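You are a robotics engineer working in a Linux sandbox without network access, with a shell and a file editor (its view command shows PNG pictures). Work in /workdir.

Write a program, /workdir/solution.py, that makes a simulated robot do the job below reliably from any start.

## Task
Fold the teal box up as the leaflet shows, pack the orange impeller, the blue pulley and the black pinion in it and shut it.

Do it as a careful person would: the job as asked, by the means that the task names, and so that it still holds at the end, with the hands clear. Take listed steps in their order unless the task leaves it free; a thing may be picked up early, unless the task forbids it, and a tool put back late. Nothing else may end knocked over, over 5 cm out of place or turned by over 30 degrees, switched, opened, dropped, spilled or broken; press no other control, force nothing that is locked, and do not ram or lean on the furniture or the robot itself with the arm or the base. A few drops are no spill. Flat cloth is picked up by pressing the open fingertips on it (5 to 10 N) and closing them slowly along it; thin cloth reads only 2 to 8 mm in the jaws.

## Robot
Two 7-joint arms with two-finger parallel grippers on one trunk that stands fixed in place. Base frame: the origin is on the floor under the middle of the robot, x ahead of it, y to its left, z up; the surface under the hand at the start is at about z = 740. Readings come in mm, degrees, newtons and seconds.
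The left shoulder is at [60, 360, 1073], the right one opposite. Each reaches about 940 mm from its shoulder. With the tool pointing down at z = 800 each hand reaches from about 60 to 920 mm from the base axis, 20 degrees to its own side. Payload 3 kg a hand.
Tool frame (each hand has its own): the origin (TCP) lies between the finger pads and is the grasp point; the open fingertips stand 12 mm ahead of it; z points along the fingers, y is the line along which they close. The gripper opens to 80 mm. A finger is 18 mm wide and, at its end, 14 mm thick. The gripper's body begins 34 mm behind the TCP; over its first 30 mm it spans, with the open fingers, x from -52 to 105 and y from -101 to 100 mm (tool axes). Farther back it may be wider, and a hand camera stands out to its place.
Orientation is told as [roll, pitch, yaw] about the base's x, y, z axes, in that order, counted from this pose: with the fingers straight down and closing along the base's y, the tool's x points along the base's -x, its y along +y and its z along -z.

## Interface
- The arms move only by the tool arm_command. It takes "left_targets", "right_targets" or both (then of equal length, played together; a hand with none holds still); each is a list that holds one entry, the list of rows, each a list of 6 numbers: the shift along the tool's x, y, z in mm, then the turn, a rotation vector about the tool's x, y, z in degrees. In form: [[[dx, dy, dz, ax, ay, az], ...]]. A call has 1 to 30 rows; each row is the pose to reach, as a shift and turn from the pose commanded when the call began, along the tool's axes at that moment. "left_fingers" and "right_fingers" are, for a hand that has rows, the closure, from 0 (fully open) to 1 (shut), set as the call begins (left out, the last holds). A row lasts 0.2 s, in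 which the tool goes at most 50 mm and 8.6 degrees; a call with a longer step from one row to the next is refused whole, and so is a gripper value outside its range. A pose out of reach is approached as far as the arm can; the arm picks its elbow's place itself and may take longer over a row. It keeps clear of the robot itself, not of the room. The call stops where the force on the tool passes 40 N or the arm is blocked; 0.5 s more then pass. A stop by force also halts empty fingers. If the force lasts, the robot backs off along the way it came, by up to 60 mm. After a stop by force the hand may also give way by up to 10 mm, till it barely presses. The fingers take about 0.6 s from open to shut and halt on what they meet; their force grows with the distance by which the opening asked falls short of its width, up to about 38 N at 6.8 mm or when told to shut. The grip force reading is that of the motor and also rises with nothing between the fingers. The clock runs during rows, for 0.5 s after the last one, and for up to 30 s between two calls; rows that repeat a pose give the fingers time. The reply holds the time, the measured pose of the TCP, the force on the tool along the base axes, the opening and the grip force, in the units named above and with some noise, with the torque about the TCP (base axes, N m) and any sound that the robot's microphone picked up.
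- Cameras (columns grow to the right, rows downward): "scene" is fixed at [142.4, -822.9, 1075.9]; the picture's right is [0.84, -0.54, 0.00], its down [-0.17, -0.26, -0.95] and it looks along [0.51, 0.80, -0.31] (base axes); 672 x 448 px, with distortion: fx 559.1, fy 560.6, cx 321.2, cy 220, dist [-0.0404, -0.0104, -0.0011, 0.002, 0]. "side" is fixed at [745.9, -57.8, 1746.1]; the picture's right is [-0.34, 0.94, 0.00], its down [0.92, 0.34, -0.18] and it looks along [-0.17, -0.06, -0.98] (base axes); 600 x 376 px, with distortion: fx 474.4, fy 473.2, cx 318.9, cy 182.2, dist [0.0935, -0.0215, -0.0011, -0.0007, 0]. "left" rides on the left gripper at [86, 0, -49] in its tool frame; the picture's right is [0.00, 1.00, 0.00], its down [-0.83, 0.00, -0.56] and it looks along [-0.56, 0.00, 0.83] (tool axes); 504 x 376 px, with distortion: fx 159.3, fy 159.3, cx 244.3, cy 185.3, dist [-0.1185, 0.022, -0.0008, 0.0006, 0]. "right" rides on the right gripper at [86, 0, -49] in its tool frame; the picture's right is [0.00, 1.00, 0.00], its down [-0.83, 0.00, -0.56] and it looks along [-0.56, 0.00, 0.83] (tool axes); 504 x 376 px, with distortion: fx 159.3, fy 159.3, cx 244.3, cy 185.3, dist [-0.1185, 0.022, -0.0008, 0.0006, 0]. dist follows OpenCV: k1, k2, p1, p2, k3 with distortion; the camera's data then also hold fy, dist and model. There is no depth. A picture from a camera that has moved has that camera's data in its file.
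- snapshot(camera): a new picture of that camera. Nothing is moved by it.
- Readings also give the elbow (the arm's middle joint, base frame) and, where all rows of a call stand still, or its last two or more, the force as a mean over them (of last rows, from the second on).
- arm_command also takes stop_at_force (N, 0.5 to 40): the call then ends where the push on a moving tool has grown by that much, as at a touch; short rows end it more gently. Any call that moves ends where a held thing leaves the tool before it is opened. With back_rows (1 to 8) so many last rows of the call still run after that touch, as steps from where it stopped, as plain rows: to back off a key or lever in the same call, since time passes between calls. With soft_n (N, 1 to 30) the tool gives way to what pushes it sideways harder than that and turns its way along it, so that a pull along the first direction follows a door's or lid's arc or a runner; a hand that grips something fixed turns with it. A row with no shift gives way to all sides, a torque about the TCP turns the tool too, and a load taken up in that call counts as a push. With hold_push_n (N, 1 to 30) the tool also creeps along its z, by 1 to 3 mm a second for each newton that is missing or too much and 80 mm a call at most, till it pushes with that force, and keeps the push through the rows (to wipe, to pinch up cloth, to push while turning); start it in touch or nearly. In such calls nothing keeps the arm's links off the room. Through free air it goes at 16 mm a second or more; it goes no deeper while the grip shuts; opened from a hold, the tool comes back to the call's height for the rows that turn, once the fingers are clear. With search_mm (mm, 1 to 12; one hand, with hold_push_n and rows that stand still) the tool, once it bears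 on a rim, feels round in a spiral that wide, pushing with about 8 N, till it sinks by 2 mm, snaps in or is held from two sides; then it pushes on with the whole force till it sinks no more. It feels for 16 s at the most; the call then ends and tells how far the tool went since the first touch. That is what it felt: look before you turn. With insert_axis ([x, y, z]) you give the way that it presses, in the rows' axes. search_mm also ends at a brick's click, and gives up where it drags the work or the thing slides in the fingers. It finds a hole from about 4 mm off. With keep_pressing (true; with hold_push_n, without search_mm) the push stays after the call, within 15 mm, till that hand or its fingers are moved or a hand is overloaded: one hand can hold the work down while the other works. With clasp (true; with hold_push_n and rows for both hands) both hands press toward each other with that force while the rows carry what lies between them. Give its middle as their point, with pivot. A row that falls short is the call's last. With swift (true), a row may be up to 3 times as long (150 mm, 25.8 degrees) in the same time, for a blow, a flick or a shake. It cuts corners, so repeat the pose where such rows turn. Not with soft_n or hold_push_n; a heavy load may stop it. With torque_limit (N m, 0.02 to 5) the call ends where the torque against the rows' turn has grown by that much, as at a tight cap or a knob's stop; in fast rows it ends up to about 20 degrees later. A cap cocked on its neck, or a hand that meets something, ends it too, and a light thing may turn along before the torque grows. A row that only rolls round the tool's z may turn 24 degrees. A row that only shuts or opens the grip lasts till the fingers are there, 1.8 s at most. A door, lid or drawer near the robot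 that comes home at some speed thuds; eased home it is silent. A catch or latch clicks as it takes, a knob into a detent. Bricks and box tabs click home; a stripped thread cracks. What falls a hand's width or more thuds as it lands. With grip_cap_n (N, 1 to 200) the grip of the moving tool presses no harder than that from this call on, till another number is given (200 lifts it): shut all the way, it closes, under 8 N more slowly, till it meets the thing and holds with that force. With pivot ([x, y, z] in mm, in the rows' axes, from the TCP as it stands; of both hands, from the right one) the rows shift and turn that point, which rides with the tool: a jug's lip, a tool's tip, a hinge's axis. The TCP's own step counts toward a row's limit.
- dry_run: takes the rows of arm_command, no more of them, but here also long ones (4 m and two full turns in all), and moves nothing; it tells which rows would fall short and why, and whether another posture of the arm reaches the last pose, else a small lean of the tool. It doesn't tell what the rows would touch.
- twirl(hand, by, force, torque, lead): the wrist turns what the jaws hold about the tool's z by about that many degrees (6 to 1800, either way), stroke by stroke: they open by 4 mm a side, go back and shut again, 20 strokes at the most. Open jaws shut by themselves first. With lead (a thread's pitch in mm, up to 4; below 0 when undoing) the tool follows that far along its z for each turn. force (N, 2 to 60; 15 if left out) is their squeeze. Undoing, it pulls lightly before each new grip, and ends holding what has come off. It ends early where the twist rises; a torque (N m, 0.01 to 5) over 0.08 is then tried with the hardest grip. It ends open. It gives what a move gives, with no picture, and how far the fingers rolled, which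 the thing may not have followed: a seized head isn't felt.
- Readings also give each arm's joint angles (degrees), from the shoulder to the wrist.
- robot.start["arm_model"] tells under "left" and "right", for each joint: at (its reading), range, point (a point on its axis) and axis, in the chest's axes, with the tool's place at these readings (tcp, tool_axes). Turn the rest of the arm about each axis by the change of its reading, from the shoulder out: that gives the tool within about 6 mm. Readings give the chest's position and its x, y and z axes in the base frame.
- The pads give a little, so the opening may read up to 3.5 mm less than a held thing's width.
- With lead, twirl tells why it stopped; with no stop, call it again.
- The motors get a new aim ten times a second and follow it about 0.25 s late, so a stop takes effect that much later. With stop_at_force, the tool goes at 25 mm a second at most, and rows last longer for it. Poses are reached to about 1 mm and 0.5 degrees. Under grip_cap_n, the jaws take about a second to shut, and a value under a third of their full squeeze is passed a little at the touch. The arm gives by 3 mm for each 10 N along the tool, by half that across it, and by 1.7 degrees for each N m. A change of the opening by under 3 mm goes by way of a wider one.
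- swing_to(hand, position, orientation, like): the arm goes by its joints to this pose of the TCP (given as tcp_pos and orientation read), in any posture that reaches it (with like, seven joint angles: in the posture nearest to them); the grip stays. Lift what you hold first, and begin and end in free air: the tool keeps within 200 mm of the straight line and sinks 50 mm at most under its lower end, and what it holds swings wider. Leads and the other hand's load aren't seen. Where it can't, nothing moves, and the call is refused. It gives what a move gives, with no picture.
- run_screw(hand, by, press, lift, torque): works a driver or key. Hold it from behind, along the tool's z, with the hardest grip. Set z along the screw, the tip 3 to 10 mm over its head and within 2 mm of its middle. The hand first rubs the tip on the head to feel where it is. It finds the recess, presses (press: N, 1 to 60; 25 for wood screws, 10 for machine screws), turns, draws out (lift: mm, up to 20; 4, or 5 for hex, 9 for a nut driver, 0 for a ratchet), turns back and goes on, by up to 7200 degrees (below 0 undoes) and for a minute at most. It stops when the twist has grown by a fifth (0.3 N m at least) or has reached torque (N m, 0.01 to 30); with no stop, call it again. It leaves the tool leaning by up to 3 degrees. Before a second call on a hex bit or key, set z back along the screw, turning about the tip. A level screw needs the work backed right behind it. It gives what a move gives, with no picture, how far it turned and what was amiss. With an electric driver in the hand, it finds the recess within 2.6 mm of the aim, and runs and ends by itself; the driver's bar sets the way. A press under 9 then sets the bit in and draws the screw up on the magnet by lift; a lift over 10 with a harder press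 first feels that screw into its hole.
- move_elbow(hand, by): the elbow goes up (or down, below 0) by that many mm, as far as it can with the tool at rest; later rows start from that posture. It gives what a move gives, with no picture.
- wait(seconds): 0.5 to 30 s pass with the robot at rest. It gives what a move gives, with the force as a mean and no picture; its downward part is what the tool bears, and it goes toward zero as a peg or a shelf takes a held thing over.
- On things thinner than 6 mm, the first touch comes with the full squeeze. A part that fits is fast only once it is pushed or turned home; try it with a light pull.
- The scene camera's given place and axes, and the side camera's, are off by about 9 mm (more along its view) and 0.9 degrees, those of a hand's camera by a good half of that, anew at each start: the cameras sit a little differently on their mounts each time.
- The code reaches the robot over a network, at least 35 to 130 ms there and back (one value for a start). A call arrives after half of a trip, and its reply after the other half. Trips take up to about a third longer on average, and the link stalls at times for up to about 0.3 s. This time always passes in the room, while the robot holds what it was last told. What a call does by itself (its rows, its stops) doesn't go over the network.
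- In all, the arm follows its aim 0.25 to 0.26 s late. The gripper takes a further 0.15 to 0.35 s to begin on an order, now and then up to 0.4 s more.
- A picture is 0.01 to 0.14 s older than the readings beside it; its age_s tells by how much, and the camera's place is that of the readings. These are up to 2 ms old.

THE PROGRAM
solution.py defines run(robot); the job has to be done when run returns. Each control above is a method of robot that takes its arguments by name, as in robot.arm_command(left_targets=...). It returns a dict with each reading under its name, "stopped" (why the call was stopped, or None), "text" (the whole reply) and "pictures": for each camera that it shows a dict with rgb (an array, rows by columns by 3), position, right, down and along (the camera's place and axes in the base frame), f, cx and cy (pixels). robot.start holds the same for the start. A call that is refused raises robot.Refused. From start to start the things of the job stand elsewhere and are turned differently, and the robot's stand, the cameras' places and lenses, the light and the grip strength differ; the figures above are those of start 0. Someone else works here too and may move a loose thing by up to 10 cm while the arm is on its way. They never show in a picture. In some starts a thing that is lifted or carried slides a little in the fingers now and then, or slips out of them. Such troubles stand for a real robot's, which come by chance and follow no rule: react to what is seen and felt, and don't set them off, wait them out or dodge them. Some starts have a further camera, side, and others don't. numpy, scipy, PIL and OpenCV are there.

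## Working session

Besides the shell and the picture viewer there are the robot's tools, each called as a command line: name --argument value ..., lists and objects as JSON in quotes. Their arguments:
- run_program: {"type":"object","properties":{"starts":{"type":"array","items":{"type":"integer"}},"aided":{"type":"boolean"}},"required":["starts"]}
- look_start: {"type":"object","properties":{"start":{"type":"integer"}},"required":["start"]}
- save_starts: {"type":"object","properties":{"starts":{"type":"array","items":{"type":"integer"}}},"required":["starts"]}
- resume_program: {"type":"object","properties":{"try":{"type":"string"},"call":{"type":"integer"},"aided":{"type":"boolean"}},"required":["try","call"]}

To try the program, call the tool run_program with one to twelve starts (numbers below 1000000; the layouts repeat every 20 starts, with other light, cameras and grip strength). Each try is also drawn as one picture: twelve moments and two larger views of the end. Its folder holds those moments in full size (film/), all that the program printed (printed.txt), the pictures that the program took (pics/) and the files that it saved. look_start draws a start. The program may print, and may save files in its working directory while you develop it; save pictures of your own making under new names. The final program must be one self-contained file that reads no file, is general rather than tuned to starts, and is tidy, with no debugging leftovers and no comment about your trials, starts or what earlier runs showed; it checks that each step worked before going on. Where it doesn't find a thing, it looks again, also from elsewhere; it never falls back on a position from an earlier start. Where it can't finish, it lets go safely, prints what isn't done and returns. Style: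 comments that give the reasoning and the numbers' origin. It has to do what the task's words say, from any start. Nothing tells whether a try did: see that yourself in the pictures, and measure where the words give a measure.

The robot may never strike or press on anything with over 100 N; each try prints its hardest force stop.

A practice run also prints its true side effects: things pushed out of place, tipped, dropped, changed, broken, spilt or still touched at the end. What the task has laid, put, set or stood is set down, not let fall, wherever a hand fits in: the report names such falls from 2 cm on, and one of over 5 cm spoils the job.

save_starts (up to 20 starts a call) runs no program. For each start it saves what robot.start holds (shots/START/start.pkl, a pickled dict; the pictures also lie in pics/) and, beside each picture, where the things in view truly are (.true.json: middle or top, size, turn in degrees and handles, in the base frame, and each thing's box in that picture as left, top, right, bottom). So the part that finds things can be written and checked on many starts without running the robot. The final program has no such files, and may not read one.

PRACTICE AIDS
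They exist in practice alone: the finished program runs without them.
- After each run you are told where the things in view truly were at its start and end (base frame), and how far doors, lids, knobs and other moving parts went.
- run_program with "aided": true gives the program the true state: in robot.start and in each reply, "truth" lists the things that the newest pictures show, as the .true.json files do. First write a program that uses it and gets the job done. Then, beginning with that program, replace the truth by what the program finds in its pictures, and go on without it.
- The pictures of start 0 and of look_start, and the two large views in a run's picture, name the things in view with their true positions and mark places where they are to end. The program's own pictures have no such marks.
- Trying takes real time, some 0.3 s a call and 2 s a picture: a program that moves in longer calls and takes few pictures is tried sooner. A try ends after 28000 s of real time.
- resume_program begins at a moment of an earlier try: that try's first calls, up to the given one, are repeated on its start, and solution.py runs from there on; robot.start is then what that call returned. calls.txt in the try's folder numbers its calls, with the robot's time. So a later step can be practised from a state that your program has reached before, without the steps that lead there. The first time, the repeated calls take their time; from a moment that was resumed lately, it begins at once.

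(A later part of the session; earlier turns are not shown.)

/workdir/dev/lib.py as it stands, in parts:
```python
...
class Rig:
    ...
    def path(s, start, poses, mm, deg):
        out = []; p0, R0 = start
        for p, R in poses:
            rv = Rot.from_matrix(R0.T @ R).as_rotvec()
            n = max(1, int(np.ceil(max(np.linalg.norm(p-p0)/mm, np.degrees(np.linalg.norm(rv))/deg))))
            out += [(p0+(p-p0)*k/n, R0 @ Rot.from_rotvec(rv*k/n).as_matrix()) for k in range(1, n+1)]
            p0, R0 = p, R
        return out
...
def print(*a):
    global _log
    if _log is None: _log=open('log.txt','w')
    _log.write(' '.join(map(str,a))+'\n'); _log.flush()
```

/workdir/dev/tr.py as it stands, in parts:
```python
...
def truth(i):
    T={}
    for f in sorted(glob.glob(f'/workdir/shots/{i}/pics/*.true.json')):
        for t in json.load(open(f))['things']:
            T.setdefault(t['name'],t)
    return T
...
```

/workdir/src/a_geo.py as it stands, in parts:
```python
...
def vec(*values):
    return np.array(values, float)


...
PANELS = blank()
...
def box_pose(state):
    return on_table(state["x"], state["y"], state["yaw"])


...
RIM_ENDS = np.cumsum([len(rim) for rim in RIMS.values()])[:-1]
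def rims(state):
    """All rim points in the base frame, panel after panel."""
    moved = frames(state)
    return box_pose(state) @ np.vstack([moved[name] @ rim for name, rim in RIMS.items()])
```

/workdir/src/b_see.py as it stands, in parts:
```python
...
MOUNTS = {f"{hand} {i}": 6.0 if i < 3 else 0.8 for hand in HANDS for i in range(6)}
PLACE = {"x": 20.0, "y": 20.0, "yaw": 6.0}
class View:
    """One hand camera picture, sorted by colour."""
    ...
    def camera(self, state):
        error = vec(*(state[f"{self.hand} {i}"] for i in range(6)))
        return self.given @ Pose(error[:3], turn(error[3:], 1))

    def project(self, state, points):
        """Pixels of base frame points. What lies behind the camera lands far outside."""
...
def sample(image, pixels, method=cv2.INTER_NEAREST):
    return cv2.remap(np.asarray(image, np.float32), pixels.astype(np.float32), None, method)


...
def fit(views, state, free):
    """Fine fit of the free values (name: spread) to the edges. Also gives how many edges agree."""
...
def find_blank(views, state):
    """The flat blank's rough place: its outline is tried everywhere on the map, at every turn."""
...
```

```bash
cd /workdir; cat dev/lib.py; cat dev/lib2.py
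```

```text
import numpy as np, cv2, time, pickle
from scipy.spatial.transform import Rotation as Rot, Slerp
DOWN = np.diag([-1., 1., -1.])
def rot(axis, deg):
    a = np.array({'x':[1,0,0],'y':[0,1,0],'z':[0,0,1]}[axis] if isinstance(axis,str) else axis, float)
    return Rot.from_rotvec(a/np.linalg.norm(a)*np.radians(deg)).as_matrix()
def V(*a): return np.array(a, float)
class Abort(Exception): pass
class Rig:
    strict=True
    def __init__(s, robot):
        s.robot = robot; s.r = robot.start; s.cmd = {}; s.truth = {}; s.n=0
        for h in ('left','right'): s.cmd[h] = s.pose(h)
        s.note(robot.start)
    def note(s, r):
        if 'left_tcp_pos' in r: s.r = r
        s.n+=1
        for l in r.get('text','').split('\n'):
            if l and not l.startswith(('left_','right_','clock','chest','left joints','right joints','stopped in','scene','side','picture','taken')): print('   ::',s.n-1,l[:140])
        for t in r.get('truth') or []:
            if isinstance(t, dict): s.truth[t['name']] = dict(t, at=s.n)
    def pose(s, h):
        return (V(*s.r[h+'_tcp_pos']), Rot.from_euler('xyz', s.r[h+'_orientation'], degrees=True).as_matrix() @ DOWN)
    def force(s,h): return V(*s.r[h+'_wrist_force'])
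    def path(s, start, poses, mm, deg):
        out = []; p0, R0 = start
        for p, R in poses:
            rv = Rot.from_matrix(R0.T @ R).as_rotvec()
            n = max(1, int(np.ceil(max(np.linalg.norm(p-p0)/mm, np.degrees(np.linalg.norm(rv))/deg))))
            out += [(p0+(p-p0)*k/n, R0 @ Rot.from_rotvec(rv*k/n).as_matrix()) for k in range(1, n+1)]
            p0, R0 = p, R
        return out
    def rows(s,h,P):
        p0,R0 = s.cmd[h]
        return [[[float(v) for v in np.r_[R0.T@(p-p0), np.degrees(Rot.from_matrix(R0.T@R).as_rotvec())]] for p,R in P]]
    def go(s, left=None, right=None, mm=40, deg=8, lf=None, rf=None, **kw):
        P = {}
        for h, q, f in (('left', left, lf), ('right', right, rf)):
            if q is None and f is not None: q = [s.cmd[h]]*4
            if q is not None: P[h] = s.path(s.cmd[h], [q] if isinstance(q, tuple) else q, mm, deg)
        n = max(map(len, P.values()))
        for h in P: P[h] += [P[h][-1]]*(n-len(P[h]))
        for i in range(0, n, 30):
            a = {h+'_targets': s.rows(h,P[h][i:i+30]) for h in P}
            if lf is not None: a['left_fingers'] = lf
            if rf is not None: a['right_fingers'] = rf
            r = s.robot.arm_command(**a, **kw); s.note(r)
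            for h in P: s.cmd[h] = P[h][i:i+30][-1]
            if r['stopped'] or 'hold_push_n' in kw:
                for h in P: s.cmd[h] = s.pose(h)
            for l in r['text'].split('\n'):
                if 'reach' in l or 'short' in l:
                    print('   !!',l[:200],'call',s.n-1)
                    if s.strict: s.snap('scene'); raise Abort
            if r['stopped'] and 'left the tool' in r['stopped']:
                k=i+int(r['stopped'].split('row ')[1].split()[0])-1; print('   (left tool)',k)
                return s.go(**{h:P[h][k:] for h in P},mm=mm,deg=deg,lf=lf,rf=rf,**kw)
            if r['stopped']:
                if 'as much as was asked' not in r['stopped']:
                    print('   STOP', r['stopped'][:130],'call',s.n-1)
                    if s.strict: s.snap('scene'); raise Abort
                break
        return r
    def snap(s, cam, name=None):
        r = s.robot.snapshot(camera=cam); s.note(r)
        p = r['pictures'][cam]
        if name: pickle.dump((p,s.truth,{k:v for k,v in s.r.items() if k!='pictures'}), open(name+'.pkl','wb'))
        return p
    def frame(s):
        b = s.truth['teal box']; s.O = V(b['centre'][0], b['centre'][1], 740); s.B = rot('z', b['yaw'])
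    def W(s, p, R): return (s.O + s.B @ V(*p), s.B @ R)
    def show(s, tag="", hs=("right",)):
        t = f"{tag} t={s.r['clock']:.1f}"
        for h in hs:
            p,R = s.pose(h)
            t += f" | {h[0]} {np.round(s.B.T@(p-s.O),1)} F{np.round(s.B.T@s.force(h),1)} g{s.r[h+'_finger_gap']:.1f}"
        print(t)
    def angles(s,tag=''):
        ab=lambda n:''.join(w[0] for w in n[9:].split())
        b=s.truth['teal box']
        print(tag,'box',b['centre'],b['yaw'],'tilt',b['tilt'],' '.join(f"{ab(n)}={t['now']:.0f}"+('' if t['at']==s.n else '?') for n,t in sorted(s.truth.items()) if 'now' in t and abs(t['now'])>1))
np.set_printoptions(suppress=True)
_log=None
def print(*a):
    global _log
    if _log is None: _log=open('log.txt','w')
    _log.write(' '.join(map(str,a))+'\n'); _log.flush()
X_,Y_,Z_=np.eye(3)
TIP=12.4
def upright(cam):
    cam=np.array(cam,float); return np.c_[cam,np.cross(-Z_,cam),-Z_]
def lean(R,toward,deg):
    return rot(np.cross(Z_,toward),deg)@R if deg else R
def by_edge(R,point,face,gap=0):
    d=R.T@face; return (V(*point)-R@(V(0,np.sign(d[1])*(gap/2+14),TIP) if abs(d[1])>.7 else V(np.sign(d[0])*8,0,TIP)),R)
def by_tips(R,point): return (V(*point)-R@V(0,0,TIP),R)
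class Job(Rig):
    def locate(s,cam='scene'):
        s.snap(cam); b=s.truth['teal box']; n=b['at']
        M={'teal box':(0,0),'teal box back wall':(0,86.4),'teal box front wall':(0,-86.5),'teal box left side':(-81.5,0),'teal box right side':(81.5,0)}
        A=[];Q=[]
        for k,m in M.items():
            t=s.truth.get(k)
            if t and t['at']==n: A.append(m);Q.append(t.get('pivot',t['centre'])[:2])
        A=np.array(A,float);Q=np.array(Q,float)
        a=A-A.mean(0);q=Q-Q.mean(0)
        yaw=np.degrees(np.arctan2((a[:,0]*q[:,1]-a[:,1]*q[:,0]).sum(),(a*q).sum())) if len(A)>2 else b['yaw']
        s.B=rot('z',yaw); s.O=V(*(Q.mean(0)-s.B[:2,:2]@A.mean(0)),740); s.angles(f'[{s.n} yaw {yaw:.1f}]')
    def loc(s,h):
        p,R=s.pose(h); return s.B.T@(p-s.O),s.B.T@R
    def cm(s,h):
        p,R=s.cmd[h]; return s.B.T@(p-s.O),s.B.T@R
    def mv(s,h,poses,gap=None,**kw):
        poses=[poses] if isinstance(poses,tuple) else poses
        f={} if gap is None else {h[0]+'f':float(1-gap/80)}
        return s.go(**{h:[s.W(*q) for q in poses]},**f,**kw)
    def axis(s,h,d): return [float(v) for v in s.cm(h)[1].T@d]
    def up(s,h,z,gap=None):
        p,R=s.cm(h); return s.mv(h,(V(p[0],p[1],max(z,p[2])),R),gap)
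    def travel(s,h,pose,z=100,gap=None):
        p,R=s.cm(h); q,S=pose
        s.mv(h,[(V(p[0],p[1],max(z,p[2])),R),(V(q[0],q[1],max(z,q[2])),S),pose],gap)
    def press(s,h,R,x,y,gap=80,n=24):
        s.travel(h,by_tips(R,(x,y,12)),gap=gap)
        s.mv(h,by_tips(R,(x,y,-2)),stop_at_force=3,mm=3)
        s.mv(h,[s.cm(h)]*8,hold_push_n=n,keep_pressing=True,insert_axis=s.axis(h,-Z_))
    def F(s,h): return np.round(s.B.T@s.force(h),1)
    def ang(s,n): return s.truth['teal box '+n]['now']
    def rim(s,hinge,out,L,th,m,pre=0):
        t=np.radians(th); r=L if th<=90 else L-m
        p=hinge+out*(r*np.cos(t)+1.5*np.sin(t)-pre)+Z_*(r*np.sin(t)-1.5*np.cos(t)-(m if th<=90 else 0))
        return p
    def peel(s,h,R0,hinge,out,L,top=52,push=13,z=70):
        ax=np.cross(out,Z_); R=rot(ax,2)@R0
        s.travel(h,by_edge(R,hinge+out*(L+6)+Z_*4,-out),gap=0,z=z)
        s.mv(h,by_edge(R,hinge+out*(L+6)-Z_*2.5,-out),stop_at_force=2,mm=2)
        k=dict(hold_push_n=push,insert_axis=s.axis(h,-out),keep_pressing=True)
        s.mv(h,[s.cm(h)]*9,**k); p,_=s.cm(h); print(' bite',np.round(p-by_edge(R,hinge+out*L-Z_*1.5,-out)[0],1),s.F(h))
        P=[(p+L*(out*(np.cos(t)-1)+Z_*np.sin(t)),R) for t in np.radians(np.r_[np.linspace(0,top,9)[1:]])]
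        s.mv(h,P,**k)
        print(' peel',np.round(s.loc(h)[0]-P[-1][0],1),s.F(h)); s.angles()
        s.off(h,out*30); s.angles()
    def fold(s,h,R0,hinge,out,L,t0,t1,m=8,back=True):
        R=rot(np.cross(out,Z_),2)@R0
        m=min(m,s.rim(hinge,out,L,t0,0)[2]-1.5) if t0>0 else m
        pre=lambda t:np.interp(t,[40,90],[4.5,0])
        A=lambda t,p:by_edge(R,s.rim(hinge,out,L,t,m,p),-out)
        s.mv(h,[A(t0,-12),A(t0,-1)])
        s.mv(h,[A(t0,pre(t0))]*2+[A(t,pre(t)) for t in np.arange(t0,t1,8)]+[A(t1,pre(t1))]*4,mm=8)
        print(' fold',np.round(s.loc(h)[0]-A(t1,0)[0],1),s.F(h)); s.angles()
        if back: s.mv(h,[A(t,0) for t in np.arange(t1,75,-10)]+[A(75,-10)])
    def off(s,h,d,gap=None):
        s.cmd[h]=s.pose(h); p,R=s.cm(h); s.mv(h,[(p+V(*d),R)]*3,gap); s.cmd[h]=s.pose(h)
    def dry(s,**hands):
        n=max(map(len,hands.values()))
        r=s.robot.dry_run(**{h+'_targets':s.rows(h,[s.W(*q) for q in P+P[-1:]*(n-len(P))]) for h,P in hands.items()})
        return r['text']
    def arm(s,h): return Arm(s.robot.start if 'arm_model' in s.robot.start else pickle.load(open('/workdir/shots/2/start.pkl','rb')),h)
    def elbows(s,t=''):
        print(t,'swivel',[round(s.arm(h).swivel(s.arm(h).fk(V(*s.r[h+'_joint angles']))[2])) for h in ('left','right')],[np.round(s.r[h+'_joint angles']) for h in ('left','right')])
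    def swing(s,h,pose,sw=45):
        p,R=s.W(*pose); q=s.arm(h).ik((p,R),sw)
        r=s.robot.swing_to(hand=h,position=p.tolist(),orientation=Rot.from_matrix(R@DOWN.T).as_euler('xyz',degrees=True).tolist(),like=q.tolist()); s.note(r); s.cmd[h]=s.pose(h); print('swing',np.round(q),np.round(s.pose(h)[0]-p,1)); s.elbows()
    def sideframe(s,sx,deg):
        T=rot(Y_,sx*(90-deg)); H=V(sx*81.5,0,1.5)
        return (lambda u,y,w: H+T@V(sx*u,y,w)),T
    def pinch(s,h,sx,y,deg=86,ln=15):
        sy=1 if h=='right' else -1; P,T=s.sideframe(sx,deg); R=T@lean(upright(sy*Y_),sy*Y_,ln)
        s.travel(h,(P(2,y,36),R),gap=44); s.mv(h,[(P(0,y,36),R)]*6,gap=0); s.show('pinch',[h])
    def letgo(s,h,gap=36):
        s.mv(h,[s.cm(h)]*4,gap=gap); s.off(h,(0,0,60))
    def ear(s,h,sx,deg,sq=True):
        sy=1 if h=='right' else -1; P,T=s.sideframe(sx,deg); R=T@lean(upright(sy*Y_),sy*Y_,17); G=34
        Q=lambda u,v:by_tips(R,P(u+7+G/2,sy*(83.2-v),23))
        name=('right ' if sx>0 else 'left ')+('back' if sy>0 else 'front')+' ear'
        s.travel(h,Q(34,-34),gap=G,z=85)
        s.mv(h,[Q(-5,-38),Q(-25,-30),Q(-33,-12),Q(-33,34),Q(-31.5,34)],mm=12); a=s.ang(name)
        sq and s.mv(h,[s.cm(h)]*6,gap=0); print(' ear',name,a,s.ang(name),s.r[h+'_finger_gap'],s.F(h))
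        s.mv(h,[s.cm(h)]*(3*sq)+[Q(-33,-24)],gap=G,mm=15); s.up(h,85); s.angles()
    def front(s,h,hold):
        R=upright(X_); G=37; x=10; ax=np.cross(-Y_,Z_); Rt=rot(ax,0)@R
        E=lambda y,z:by_edge(R,(x,y,z),Y_,G)
        p,S=s.cm(hold); s.mv(hold,(p+Z_*18,S),mm=6)
        s.travel(h,E(-203,2.0),gap=G,z=85)
        s.mv(h,[E(-203,2.0)]*6,hold_push_n=6,insert_axis=s.axis(h,Y_),keep_pressing=True); print(' bite',np.round(s.loc(h)[0]-E(-192.5,2)[0],1),s.F(h)); s.angles()
        s.mv(hold,[(p,S)]*8,mm=6); s.mv(hold,[(p,S)]*5,hold_push_n=14,insert_axis=s.axis(hold,-Z_),keep_pressing=True); print(' down',np.round(s.loc(h)[0]-E(-192.5,2)[0],1),s.F(h),s.F(hold)); s.angles()
        s.cmd[h]=s.pose(h)
        arc=[E(-86.5-101*np.cos(t),1.5+101*np.sin(t)-np.interp(t,[.1,1.2],[10,12])) for t in np.radians(np.arange(10,91,8))]
        s.mv(h,arc,mm=15); print(' up',s.F(h)); s.angles()
        over=[E(-86.5+40*np.sin(t),55+38*np.cos(t)) for t in np.radians(np.arange(15,91,15))]+[E(-42,55)]
        s.mv(h,over,mm=10); print(' over',s.F(h)); s.angles()
        s.mv(h,E(-42,20),mm=7); print(' dn',s.F(h)); s.angles()
        for gap,y in ((24,-78),(0,-83.2)):
            r=s.mv(h,[by_tips(R,(x,y,20))]*6,gap=gap); print(' sq',s.F(h),s.r[h+'_finger_gap'],[l for l in r['text'].split('\n') if 'sound' in l or 'click' in l]); s.angles()
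        s.letgo(h,30)
    def shift(s,h,x,y,yaw=180):
        p,R=s.cmd[h]; B=rot('z',yaw); O=V(x,y,740)
        s.go(**{h:[(p+Z_,R),(O+B@s.B.T@(p-s.O)+Z_,B@s.B.T@R),(O+B@s.B.T@(p-s.O),B@s.B.T@R)]},mm=15,deg=2)
```

```bash
cd /workdir; cat dev/e4.py; echo -----; cat dev/e9.py; echo ----; cat dev/mont.py dev/log.sh; ls runs/051_start2 runs/051_start2/pics
```

```text
def side(g,sx,over):
    RR=upright(Y_); out=sx*X_; name='right side' if sx>0 else 'left side'
    g.press('left',lean(upright(X_),-X_,7),(15 if sx>0 else 25),-70); g.locate()
    g.peel('right',RR,V(sx*81.5,68,1.5),out,51.5); g.elbows()
    g.locate()
    if g.ang(name)<7: raise Abort
    g.fold('right',RR,V(sx*81.5,68,1.5),out,51.5,g.ang(name),over,m=9); g.locate()
    if g.ang(name)<60: raise Abort
    g.up('right',100); g.mv('right',(V(0,200,150),RR)); g.off('left',(0,0,70)); g.mv('left',(V(0,-250,150),upright(-Y_))); g.locate()
def sides(g):
    RR=upright(Y_)
    g.mv('right',(V(0,200,200),RR)); g.elbows()

    g.elbows()
    side(g,1,160); g.elbows()
    g.travel('right',(V(81.5,50,38),RR),gap=50); g.mv('right',[g.cm('right')]*6,gap=0); g.show('pinch'); 
    p,R=g.cmd['right']; B=rot('z',180); O=V(428,-150,741)
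    g.go(right=[(p+Z_,R),(O+B@g.B.T@(p-g.O),B@g.B.T@R)],mm=15,deg=2); g.show('moved')
    g.mv('right',[g.cm('right')]*5,gap=50); g.up('right',100); g.locate(); g.mv('right',(V(0,200,150),RR))
    side(g,-1,160); g.elbows()
def ears(g):
    for hold,h,y in (('left','right',-55),('right','left',50)):
        g.pinch(hold,1,y); g.locate()
        g.ear(h,1,86); g.locate(); g.ear(h,-1,g.ang('left side')); g.locate()
        if hold=='left': g.letgo(hold); g.mv(hold,(V(0,-220,130),upright(-Y_)))
def run(robot):
    g=Job(robot); g.locate()
    sides(g); print('EARS',g.n-1); ears(g); print('FRONT',g.n-1)
    g.front('left','right'); g.letgo('right'); g.locate()
-----
RL=upright(-Y_); RR=upright(Y_)
def vpose(b,g,r,lam,th=45,u=36,clear=0,out=0,G=76,rho=None):
    b_,f=np.radians([b,b+g]); al=np.radians(b+g-90+lam); th=np.radians(th)
    depth=u*np.sin(th)-1.5*np.cos(th)+1.5
    ro=np.arcsin((depth+clear)/G) if rho is None else np.radians(rho)
    t=V(0,np.cos(f),np.sin(f)); n=V(0,np.sin(f),-np.cos(f)); e=-X_
    c=np.cos(ro)*e-np.sin(ro)*n; m=np.sin(ro)*e+np.cos(ro)*n
    d=-np.cos(al)*t-np.sin(al)*m; x=-np.sin(al)*t+np.cos(al)*m; R=np.c_[x,np.cross(d,x),d]
    H=V(0,86.4+51.2*np.cos(b_),1.5+51.2*np.sin(b_))+(1.5+clear)*n+e*(77.1+u*np.cos(th)+1.5*np.sin(th)+out-G*np.cos(ro))
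    p=H+r*t if al>=0 else H+163*t+(163-r)*d
    return (p+c*G/2+x*np.interp(np.degrees(al),[0,60],[8,5])-d*TIP,R)
def holdtop(g,R,gap=80,n=22):
    g.travel('left',by_tips(R,(0,-79,72)),gap=gap,z=90); g.mv('left',by_tips(R,(0,-79,48)),stop_at_force=3,mm=3); g.mv('left',[g.cm('left')]*6,hold_push_n=n,keep_pressing=True,insert_axis=g.axis('left',-Z_)); g.show('hold',['left']); g.locate()
def wings(g,wing=92,flap=152):
    g.mv('left',(V(0,-100,160),upright(X_))); g.swing('right',(V(-40,330,160),RR),25); g.swing('left',(V(0,0,160),RL))
    g.press('right',lean(RR,Y_,15),0,298); g.locate()
    g.peel('left',RL,V(77.1,203,1.5),X_,44); g.locate()
    g.fold('left',RL,V(77.1,203,1.5),X_,44,g.ang('right lid wing'),178,m=9); g.locate()
    g.up('left',80); g.mv('left',(V(0,100,100),RL)); g.off('right',(0,0,70)); g.mv('right',(V(-60,360,100),RR))
    print('FAR',g.n-1)
    g.press('left',lean(RL,-Y_,10),0,175); g.locate()
    g.peel('right',RR,V(-77.1,268,1.5),-X_,44); g.locate()
    g.peel('right',upright(X_),V(0,300.5,1.5),Y_,42); g.locate()
    print('FOLD',g.n-1)
    g.travel('right',(V(-160,264,30),lean(RR,Y_,10)),z=75)
    g.fold('right',lean(RR,Y_,10),V(-77.1,264,1.5),-X_,44,g.ang('left lid wing'),wing,m=9); g.locate()
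    g.travel('right',(V(0,385,30),lean(RR,Y_,10)),z=75)
    g.fold('right',lean(RR,Y_,10),V(0,300.5,1.5),Y_,42,g.ang('lid flap'),flap,m=9); g.locate()
    g.up('right',100); g.mv('right',(V(-40,380,120),RR)); g.off('left',(0,0,80)); g.mv('left',(V(0,-100,160),RL)); g.locate()
def raise_(g):
    holdtop(g,lean(RL,-Y_,45))
    R=lean(lean(RR,Y_,20),-X_,3); p=V(75.5,250,33); g.travel('right',(p,R),gap=30); g.mv('right',[(p,R)]*6,gap=0); g.show('wing')
    B=V(0,86.4,1.5); T=lambda t:(B+rot(X_,t)@(p-B),rot(X_,t)@R)
    g.mv('right',[T(t) for t in range(5,76,5)],mm=25); g.show(75); g.angles()
    g.mv('right',[T(t) for t in range(70,24,-5)],mm=25); g.show('back'); g.mv('right',[T(25)]*4,gap=30); g.angles()
    q,S=T(25); g.mv('right',[(q-S[:,2]*60,S),(V(0,350,200),lean(RR,Y_,25))]); g.off('left',(0,-10,30)); g.locate()
def shut(g):
    R=lean(RL,-Y_,50); holdtop(g,R,n=26); H=['left','right']
    b,l=g.ang('back wall'),g.ang('lid'); print(b,l)
    q,S=vpose(b,l,147,35,out=10); g.mv('right',[(q+Y_*45+Z_*60,S),(q+Y_*45,S),(q+Y_*4,S)],gap=76)
    g.mv('right',[vpose(t,l,147,35,out=10) for t in np.linspace(b,90,8)]+[vpose(90,t,r,35,out=10) for t,r in ((10,140),(18,132),(24,128),(24,128))],mm=25); g.show(24,H); g.locate()
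    for th,cl in ((45,0),(55,4),(65,6),(75,6),(85,6),(92,6)):
        g.mv('right',[vpose(90,24,128,35,th,clear=cl)]*3,mm=6); g.show(th,H); g.angles()
    for t in (30,35,40,45,52,58):
        g.mv('right',[vpose(90,t,128,35-(t-24)*.5,92,clear=np.interp(t,[24,35],[6,1]))]*3,mm=10); g.show(t,H); g.angles()
    g.mv('right',[vpose(90,58,128,18,92,out=12),vpose(90,60,115,15,92,rho=0,out=20)],mm=10); g.locate(); print('WING',g.n-1)
    g.off('left',(0,-5,8)); R=lean(RL,-Y_,45); g.mv('left',[by_tips(R,(0,-110,68))],gap=0); g.angles()
    P=lambda t,r:vpose(90,t,r,15,92,rho=0,out=20)
    g.mv('right',[P(66,105),P(71,95),P(71,95)],mm=10); g.show(71); g.angles()
    g.mv('left',[by_tips(R,(0,-78,68))]*3,mm=5); g.show('tuck',['left']); g.angles()
    g.mv('right',[P(76,95),P(79,95),P(79,95)],mm=10); g.show(79); g.angles()
    g.mv('left',[by_tips(R,(0,-130,72))]); g.angles(); print('TUCKED',g.n-1)
    g.mv('right',[P(85,100),P(91,105),P(91,105)],mm=5); g.show(91); g.locate()
    g.up('right',150); g.locate(); g.robot.wait(seconds=30); g.locate()
def run(robot):
    g=Job(robot); g.locate(); g.truth['teal box back wall']={'now':21,'at':0}; g.truth['teal box lid']={'now':-1,'at':0}
    shut(g)
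----
import sys,cv2,numpy as np
# usage: mont.py cols scale file[:x0,y0,x1,y1] ...
cols=int(sys.argv[1]); sc=float(sys.argv[2]); ims=[]
for a in sys.argv[3:]:
    f,_,c=a.partition(':'); im=cv2.imread(f)
    if c: x0,y0,x1,y1=map(int,c.split(',')); im=im[y0:y1,x0:x1]
    im=cv2.resize(im,None,fx=sc,fy=sc,interpolation=cv2.INTER_CUBIC if sc>1 else cv2.INTER_AREA)
    cv2.putText(im,f.split('/')[-1][:-4],(3,14),0,.5,(0,255,255),1); ims.append(im)
H=max(i.shape[0] for i in ims);W=max(i.shape[1] for i in ims)
ims=[cv2.copyMakeBorder(i,0,H-i.shape[0],0,W-i.shape[1],0) for i in ims]
while len(ims)%cols: ims.append(0*ims[0])
cv2.imwrite('/workdir/dev/v/a.png',np.vstack([np.hstack(ims[i:i+cols]) for i in range(0,len(ims),cols)]))
#!/bin/bash
d=$(ls -d /workdir/runs/* | tail -1); cat $d/log.txt | sed 's/array//g; s/\.,/,/g; s/  */ /g; s/\.0\b//g; s/fw=90?* //; s/[lr][bf]e=\(9[0-4]\|89\)?* //g; s/ tilt 0//; s/iw=99?* //; s/wt=80?*//; s/[lr]s=89?* //g; s/\(swivel [^]]*]\).*/\1/' | cut -c1-300; tail -5 $d/printed.txt 2>/dev/null| cut -c1-300
runs/051_start2:
calls.txt
film
film.png
pics
printed.txt
solution.py

runs/051_start2/pics:
000_left.json
000_left.png
000_right.json
000_right.png
000_scene.json
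000_scene.png
000_side.json
000_side.png
002_left.json
002_left.png
003_right.json
003_right.png
006_left.json
006_left.png
007_right.json
007_right.png
009_left.json
009_left.png
010_right.json
010_right.png
013_left.json
013_left.png
014_right.json
014_right.png
018_left.json
018_left.png
020_left.json
020_left.png
022_left.json
022_left.png
025_left.json
025_left.png
027_left.json
027_left.png
029_left.json
029_left.png
```

```bash
cd /workdir; P=runs/051_start2/pics; python dev/mont.py 4 0.9 $P/000_left.png $P/000_right.png $P/002_left.png $P/003_right.png $P/006_left.png $P/007_right.png $P/009_left.png $P/010_right.png $P/013_left.png $P/014_right.png $P/018_left.png $P/020_left.png $P/022_left.png $P/025_left.png $P/027_left.png $P/029_left.png; cat $P/002_left.json; cat runs/051_start2/calls.txt | head -40 | cut -c1-150
```

```text
{"position": [626.7, 78.0, 1009.8], "right": [0.9785, -0.2061, 0.0011], "down": [-0.1715, -0.8114, 0.5588], "along": [-0.1142, -0.5469, -0.8293], "f": 159.3, "cx": 244.3, "cy": 185.3, "fy": 159.3, "dist": [-0.1185, 0.022, -0.0008, 0.0006, 0], "model": "radial", "age_s": 0.029}1 4.0 s arm_command
2 4.1 s snapshot
3 4.2 s snapshot
4 5.9 s arm_command
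5 6.0 s snapshot
6 6.1 s snapshot
7 9.4 s arm_command
8 9.5 s snapshot
9 9.6 s snapshot
10 11.0 s arm_command
11 11.1 s snapshot
12 11.2 s snapshot
13 14.2 s arm_command
14 16.2 s arm_command
15 16.3 s snapshot
16 17.7 s arm_command
17 17.8 s snapshot
18 20.1 s arm_command
19 20.2 s snapshot
20 21.6 s arm_command
21 21.7 s snapshot
22 23.3 s arm_command
23 23.4 s snapshot
24 24.8 s arm_command
25 24.9 s snapshot
```

View /workdir/dev/v/a.png

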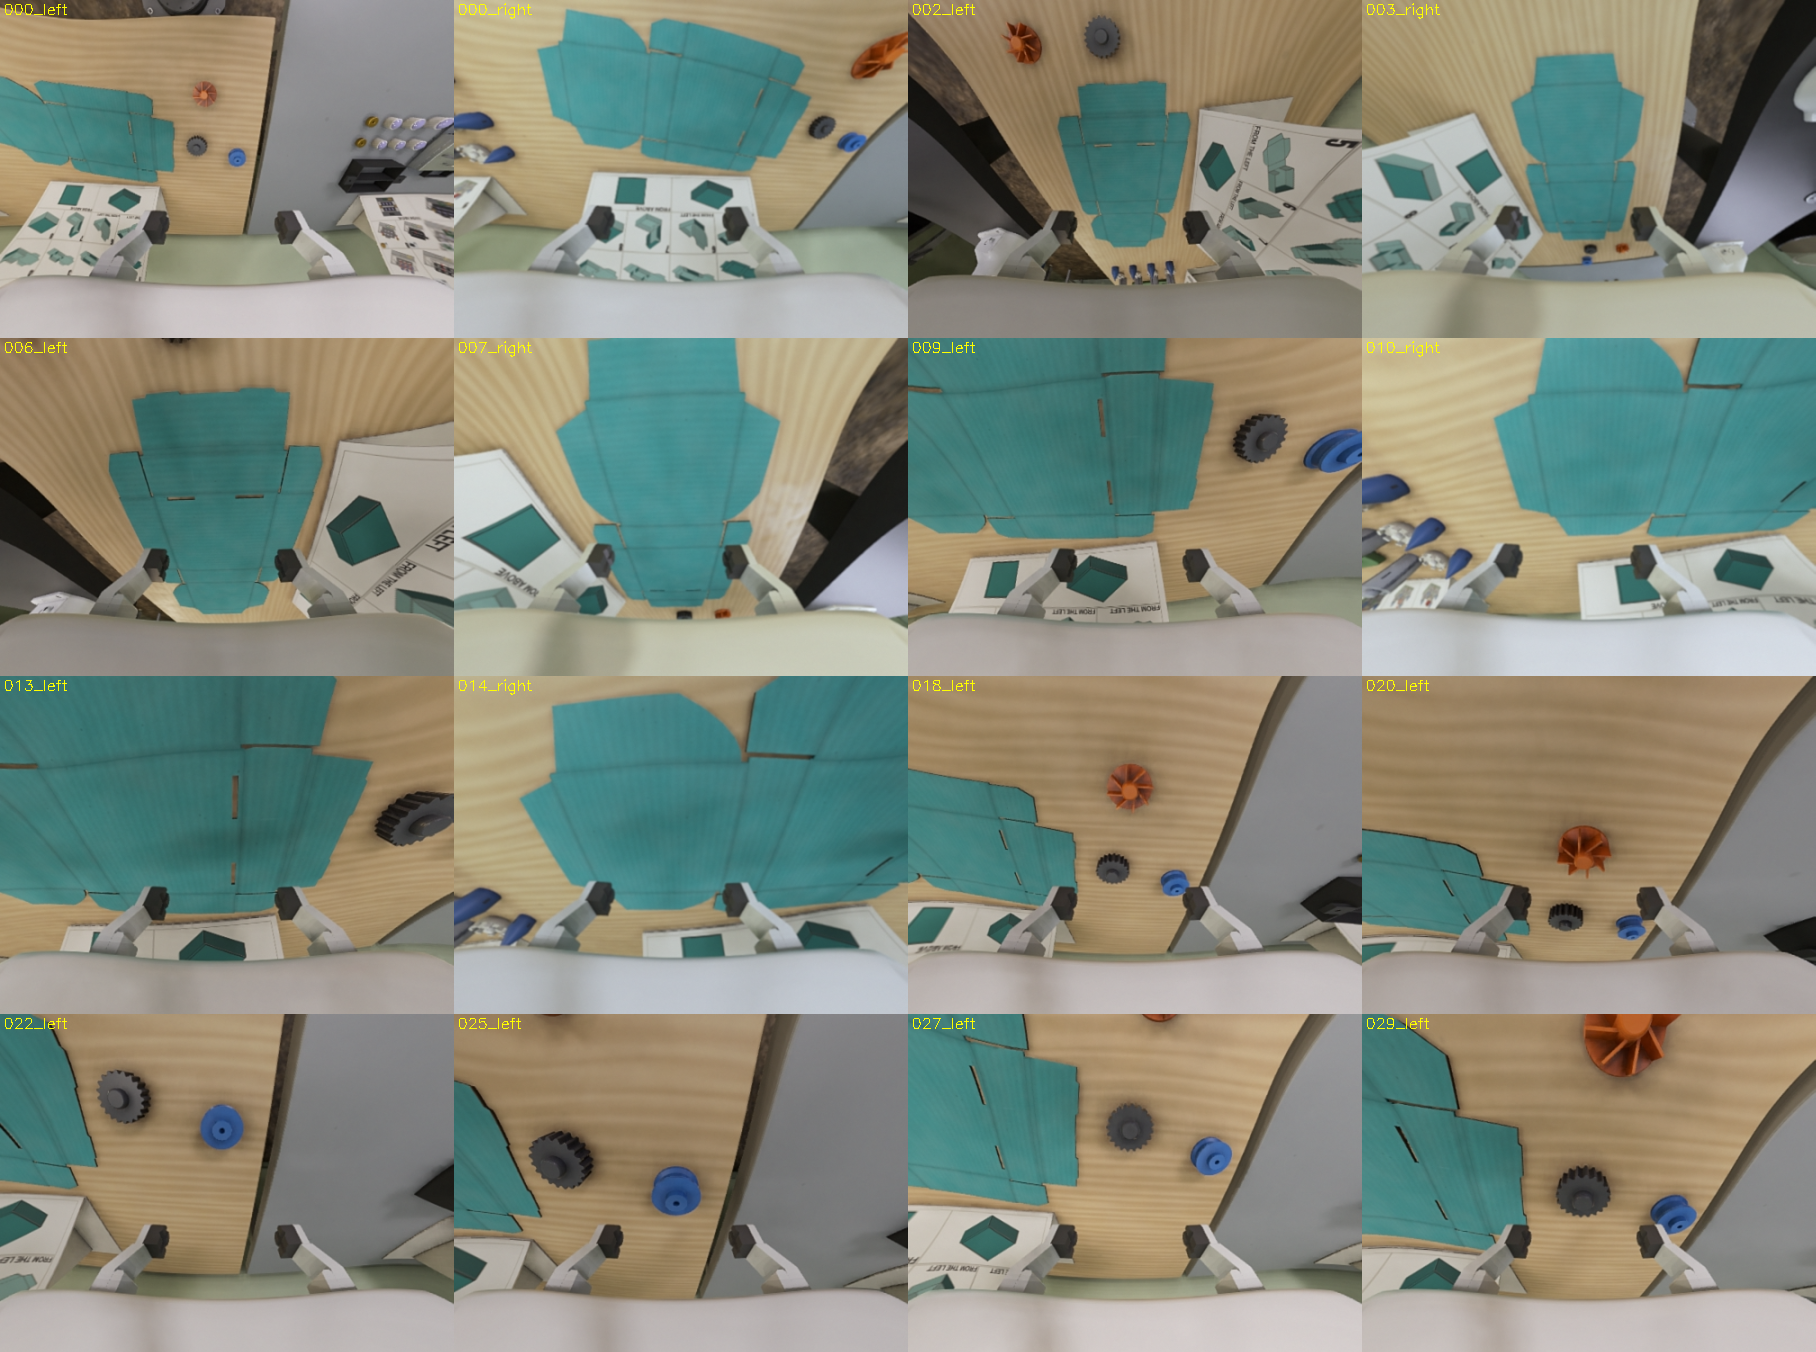

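```bash
cd /workdir; cat > dev/vl.py <<'E'
import sys,time,json,glob; sys.path.insert(0,'dev')
exec(open('src/a_geo.py').read()); exec(open('src/b_see.py').read())
from tr import *
np.set_printoptions(suppress=True,precision=1,linewidth=200)
def load(f):
    p=json.load(open(f[:-4]+'.json')); p['rgb']=cv2.imread(f)[:,:,::-1].copy(); v=View('left' if 'left' in f else 'right',p); v.rgb=p['rgb']; v.f=f; return v
def views(d): return [load(f) for f in sorted(glob.glob(d+'/pics/*left.png')+glob.glob(d+'/pics/*right.png'))]
def draw(v,st,z=2):
    im=cv2.resize(v.rgb[:,:,::-1],None,fx=z,fy=z,interpolation=cv2.INTER_CUBIC)
    px=(v.project(st,rims(st))+.5)*z-.5
    for r in np.split(px,RIM_ENDS): cv2.polylines(im,[np.round(r[:,1]*16).astype(np.int32)],True,(0,0,255),1,cv2.LINE_AA,4)
    return im
E
cat > dev/t1.py <<'E'
exec(open('dev/vl.py').read())
for i in (2,7,15):
    V=views(f'runs/051_start{i}'); b=truth(i)['teal box']
    st0=dict.fromkeys([*PANELS,*MOUNTS],0.); st0,sc=find_blank(V[:2],st0)
    for name,idx in (('all',range(10)),('S+B1',range(4)),('S+B2',[0,1,4,5]),('S+B1+C1',[0,1,2,3,6,7]),('S+B2+C1',[0,1,4,5,6,7]),('S+B1+B2',range(6))):
        t=time.time(); st,n=fit([V[k] for k in idx],st0,{**PLACE,**MOUNTS})
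        print(i,name.ljust(8),vec(st['x']-b['centre'][0],st['y']-b['centre'][1],(st['yaw']-b['yaw']+180)%360-180),n,vec(*[st[k] for k in MOUNTS]),round(time.time()-t,1))
        if name=='all': S=st
    if i==2:
        # rectified mosaic on the card's top face
        u,w=np.meshgrid(np.arange(-210,360,1/3),np.arange(-145,145,1/3))
        P=box_pose(S)@np.stack([w,u,0*u+3],-1)
        acc=np.zeros(u.shape+(3,)); W=np.zeros(u.shape)+1e-20
        for v in V[2:10]:
            px=v.project(S,P); d=P-v.camera(S).p; r=np.linalg.norm(d,axis=-1); wt=(abs(d[...,2])/r/r)**8*(px[...,1]<200)*(px[...,1]>2)*(px[...,0]>2)*(px[...,0]<501)*1e16
            acc+=sample(v.rgb,px,cv2.INTER_CUBIC)*wt[...,None]; W+=wt
        im=np.clip(acc/W[...,None],0,255).astype(np.uint8)[:,:,::-1].copy()
        for p in PANELS.values():
            for c in p.outline: cv2.circle(im,(int((c[1]+210)*3),int((c[0]+145)*3)),2,(0,0,255),-1)
        cv2.imwrite('dev/v/a.png',im)
E
python dev/t1.py
```

```text
2 all      [0.1 0.9 0.4] 1866 [-2.7  1.8 -4.1  0.4  0.5 -0.3  4.8  4.7 -3.4  0.   0.1 -0.4] 1.5
2 S+B1     [0.9 0.3 0.2] 1029 [-0.5  2.2 -5.2  0.4  0.3 -0.1  7.7  7.1 -3.3  0.2 -0.4 -0.5] 0.7
2 S+B2     [0.3 0.7 0.1] 909 [-1.1  1.3 -4.6  0.4  0.3 -0.1  7.5  4.9 -3.4  0.1 -0.4 -0.4] 0.7
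2 S+B1+C1  [0.6 0.8 0.2] 1297 [-2.5  2.  -4.9  0.4  0.6 -0.2  6.9  6.3 -3.2  0.1 -0.2 -0.4] 1.0
2 S+B2+C1  [0.1 0.9 0.1] 1160 [-2.2  1.8 -4.6  0.4  0.4 -0.2  6.7  5.1 -3.4  0.1 -0.2 -0.3] 1.1
2 S+B1+B2  [0.5 0.7 0.2] 1463 [-1.2  1.6 -4.8  0.4  0.4 -0.1  6.6  5.5 -3.2  0.1 -0.2 -0.4] 1.1
7 all      [-0.   1.3  0.1] 1759 [  7.6   1.4 -13.9  -0.2  -0.7  -0.1  -2.1  -5.4   3.4  -0.3  -0.4  -0.4] 1.5
7 S+B1     [ 0.2 -0.1  0. ] 939 [  9.7   4.5 -13.8  -0.   -0.9  -0.   -1.   -4.8   3.1  -0.3  -0.6  -0.5] 0.6
7 S+B2     [-0.7  0.4 -0.2] 725 [  9.    1.9 -13.   -0.3  -1.    0.1  -1.1  -5.4   2.9  -0.2  -0.6  -0.4] 0.9
7 S+B1+C1  [-0.6  0.9  0.1] 1198 [  7.8   1.8 -13.1  -0.2  -0.8  -0.1  -2.   -5.9   3.1  -0.4  -0.4  -0.5] 1.0
7 S+B2+C1  [-0.8  0.7 -0. ] 1011 [  7.8   1.2 -12.9  -0.4  -0.9   0.1  -2.4  -5.8   3.2  -0.3  -0.4  -0.4] 1.0
7 S+B1+B2  [-0.4  0.4 -0. ] 1266 [  9.    2.6 -13.3  -0.2  -0.9   0.   -0.8  -4.4   2.7  -0.2  -0.6  -0.5] 0.9
15 all      [0.6 0.2 0. ] 1766 [ 0.   6.3 -9.5 -0.3  0.3  0.2 -1.2  7.1  4.  -0.4 -0.1 -0.1] 1.3
15 S+B1     [ 0.6 -1.3 -0.1] 995 [  2.6  10.6 -10.2   0.1   0.1   0.3   1.7  10.2   3.8  -0.1  -0.5  -0.3] 0.5
15 S+B2     [ 0.2 -0.8 -0.4] 826 [ 2.9  7.2 -8.8 -0.4 -0.1  0.5  1.3  8.2  3.6 -0.2 -0.5 -0. ] 0.7
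15 S+B1+C1  [-0.1 -0.1 -0. ] 1220 [-0.2  7.2 -9.1 -0.2  0.3  0.3  1.   8.   3.3 -0.3 -0.3 -0.2] 1.0
15 S+B2+C1  [-0.1 -0.5 -0.2] 1082 [ 0.7  6.4 -8.3 -0.4  0.1  0.4  0.3  7.9  3.7 -0.2 -0.3 -0.1] 1.0
15 S+B1+B2  [ 0.2 -0.6 -0.2] 1358 [ 2.5  8.  -9.2 -0.2 -0.   0.4  0.1  8.6  3.7 -0.2 -0.2 -0.1] 0.7
```

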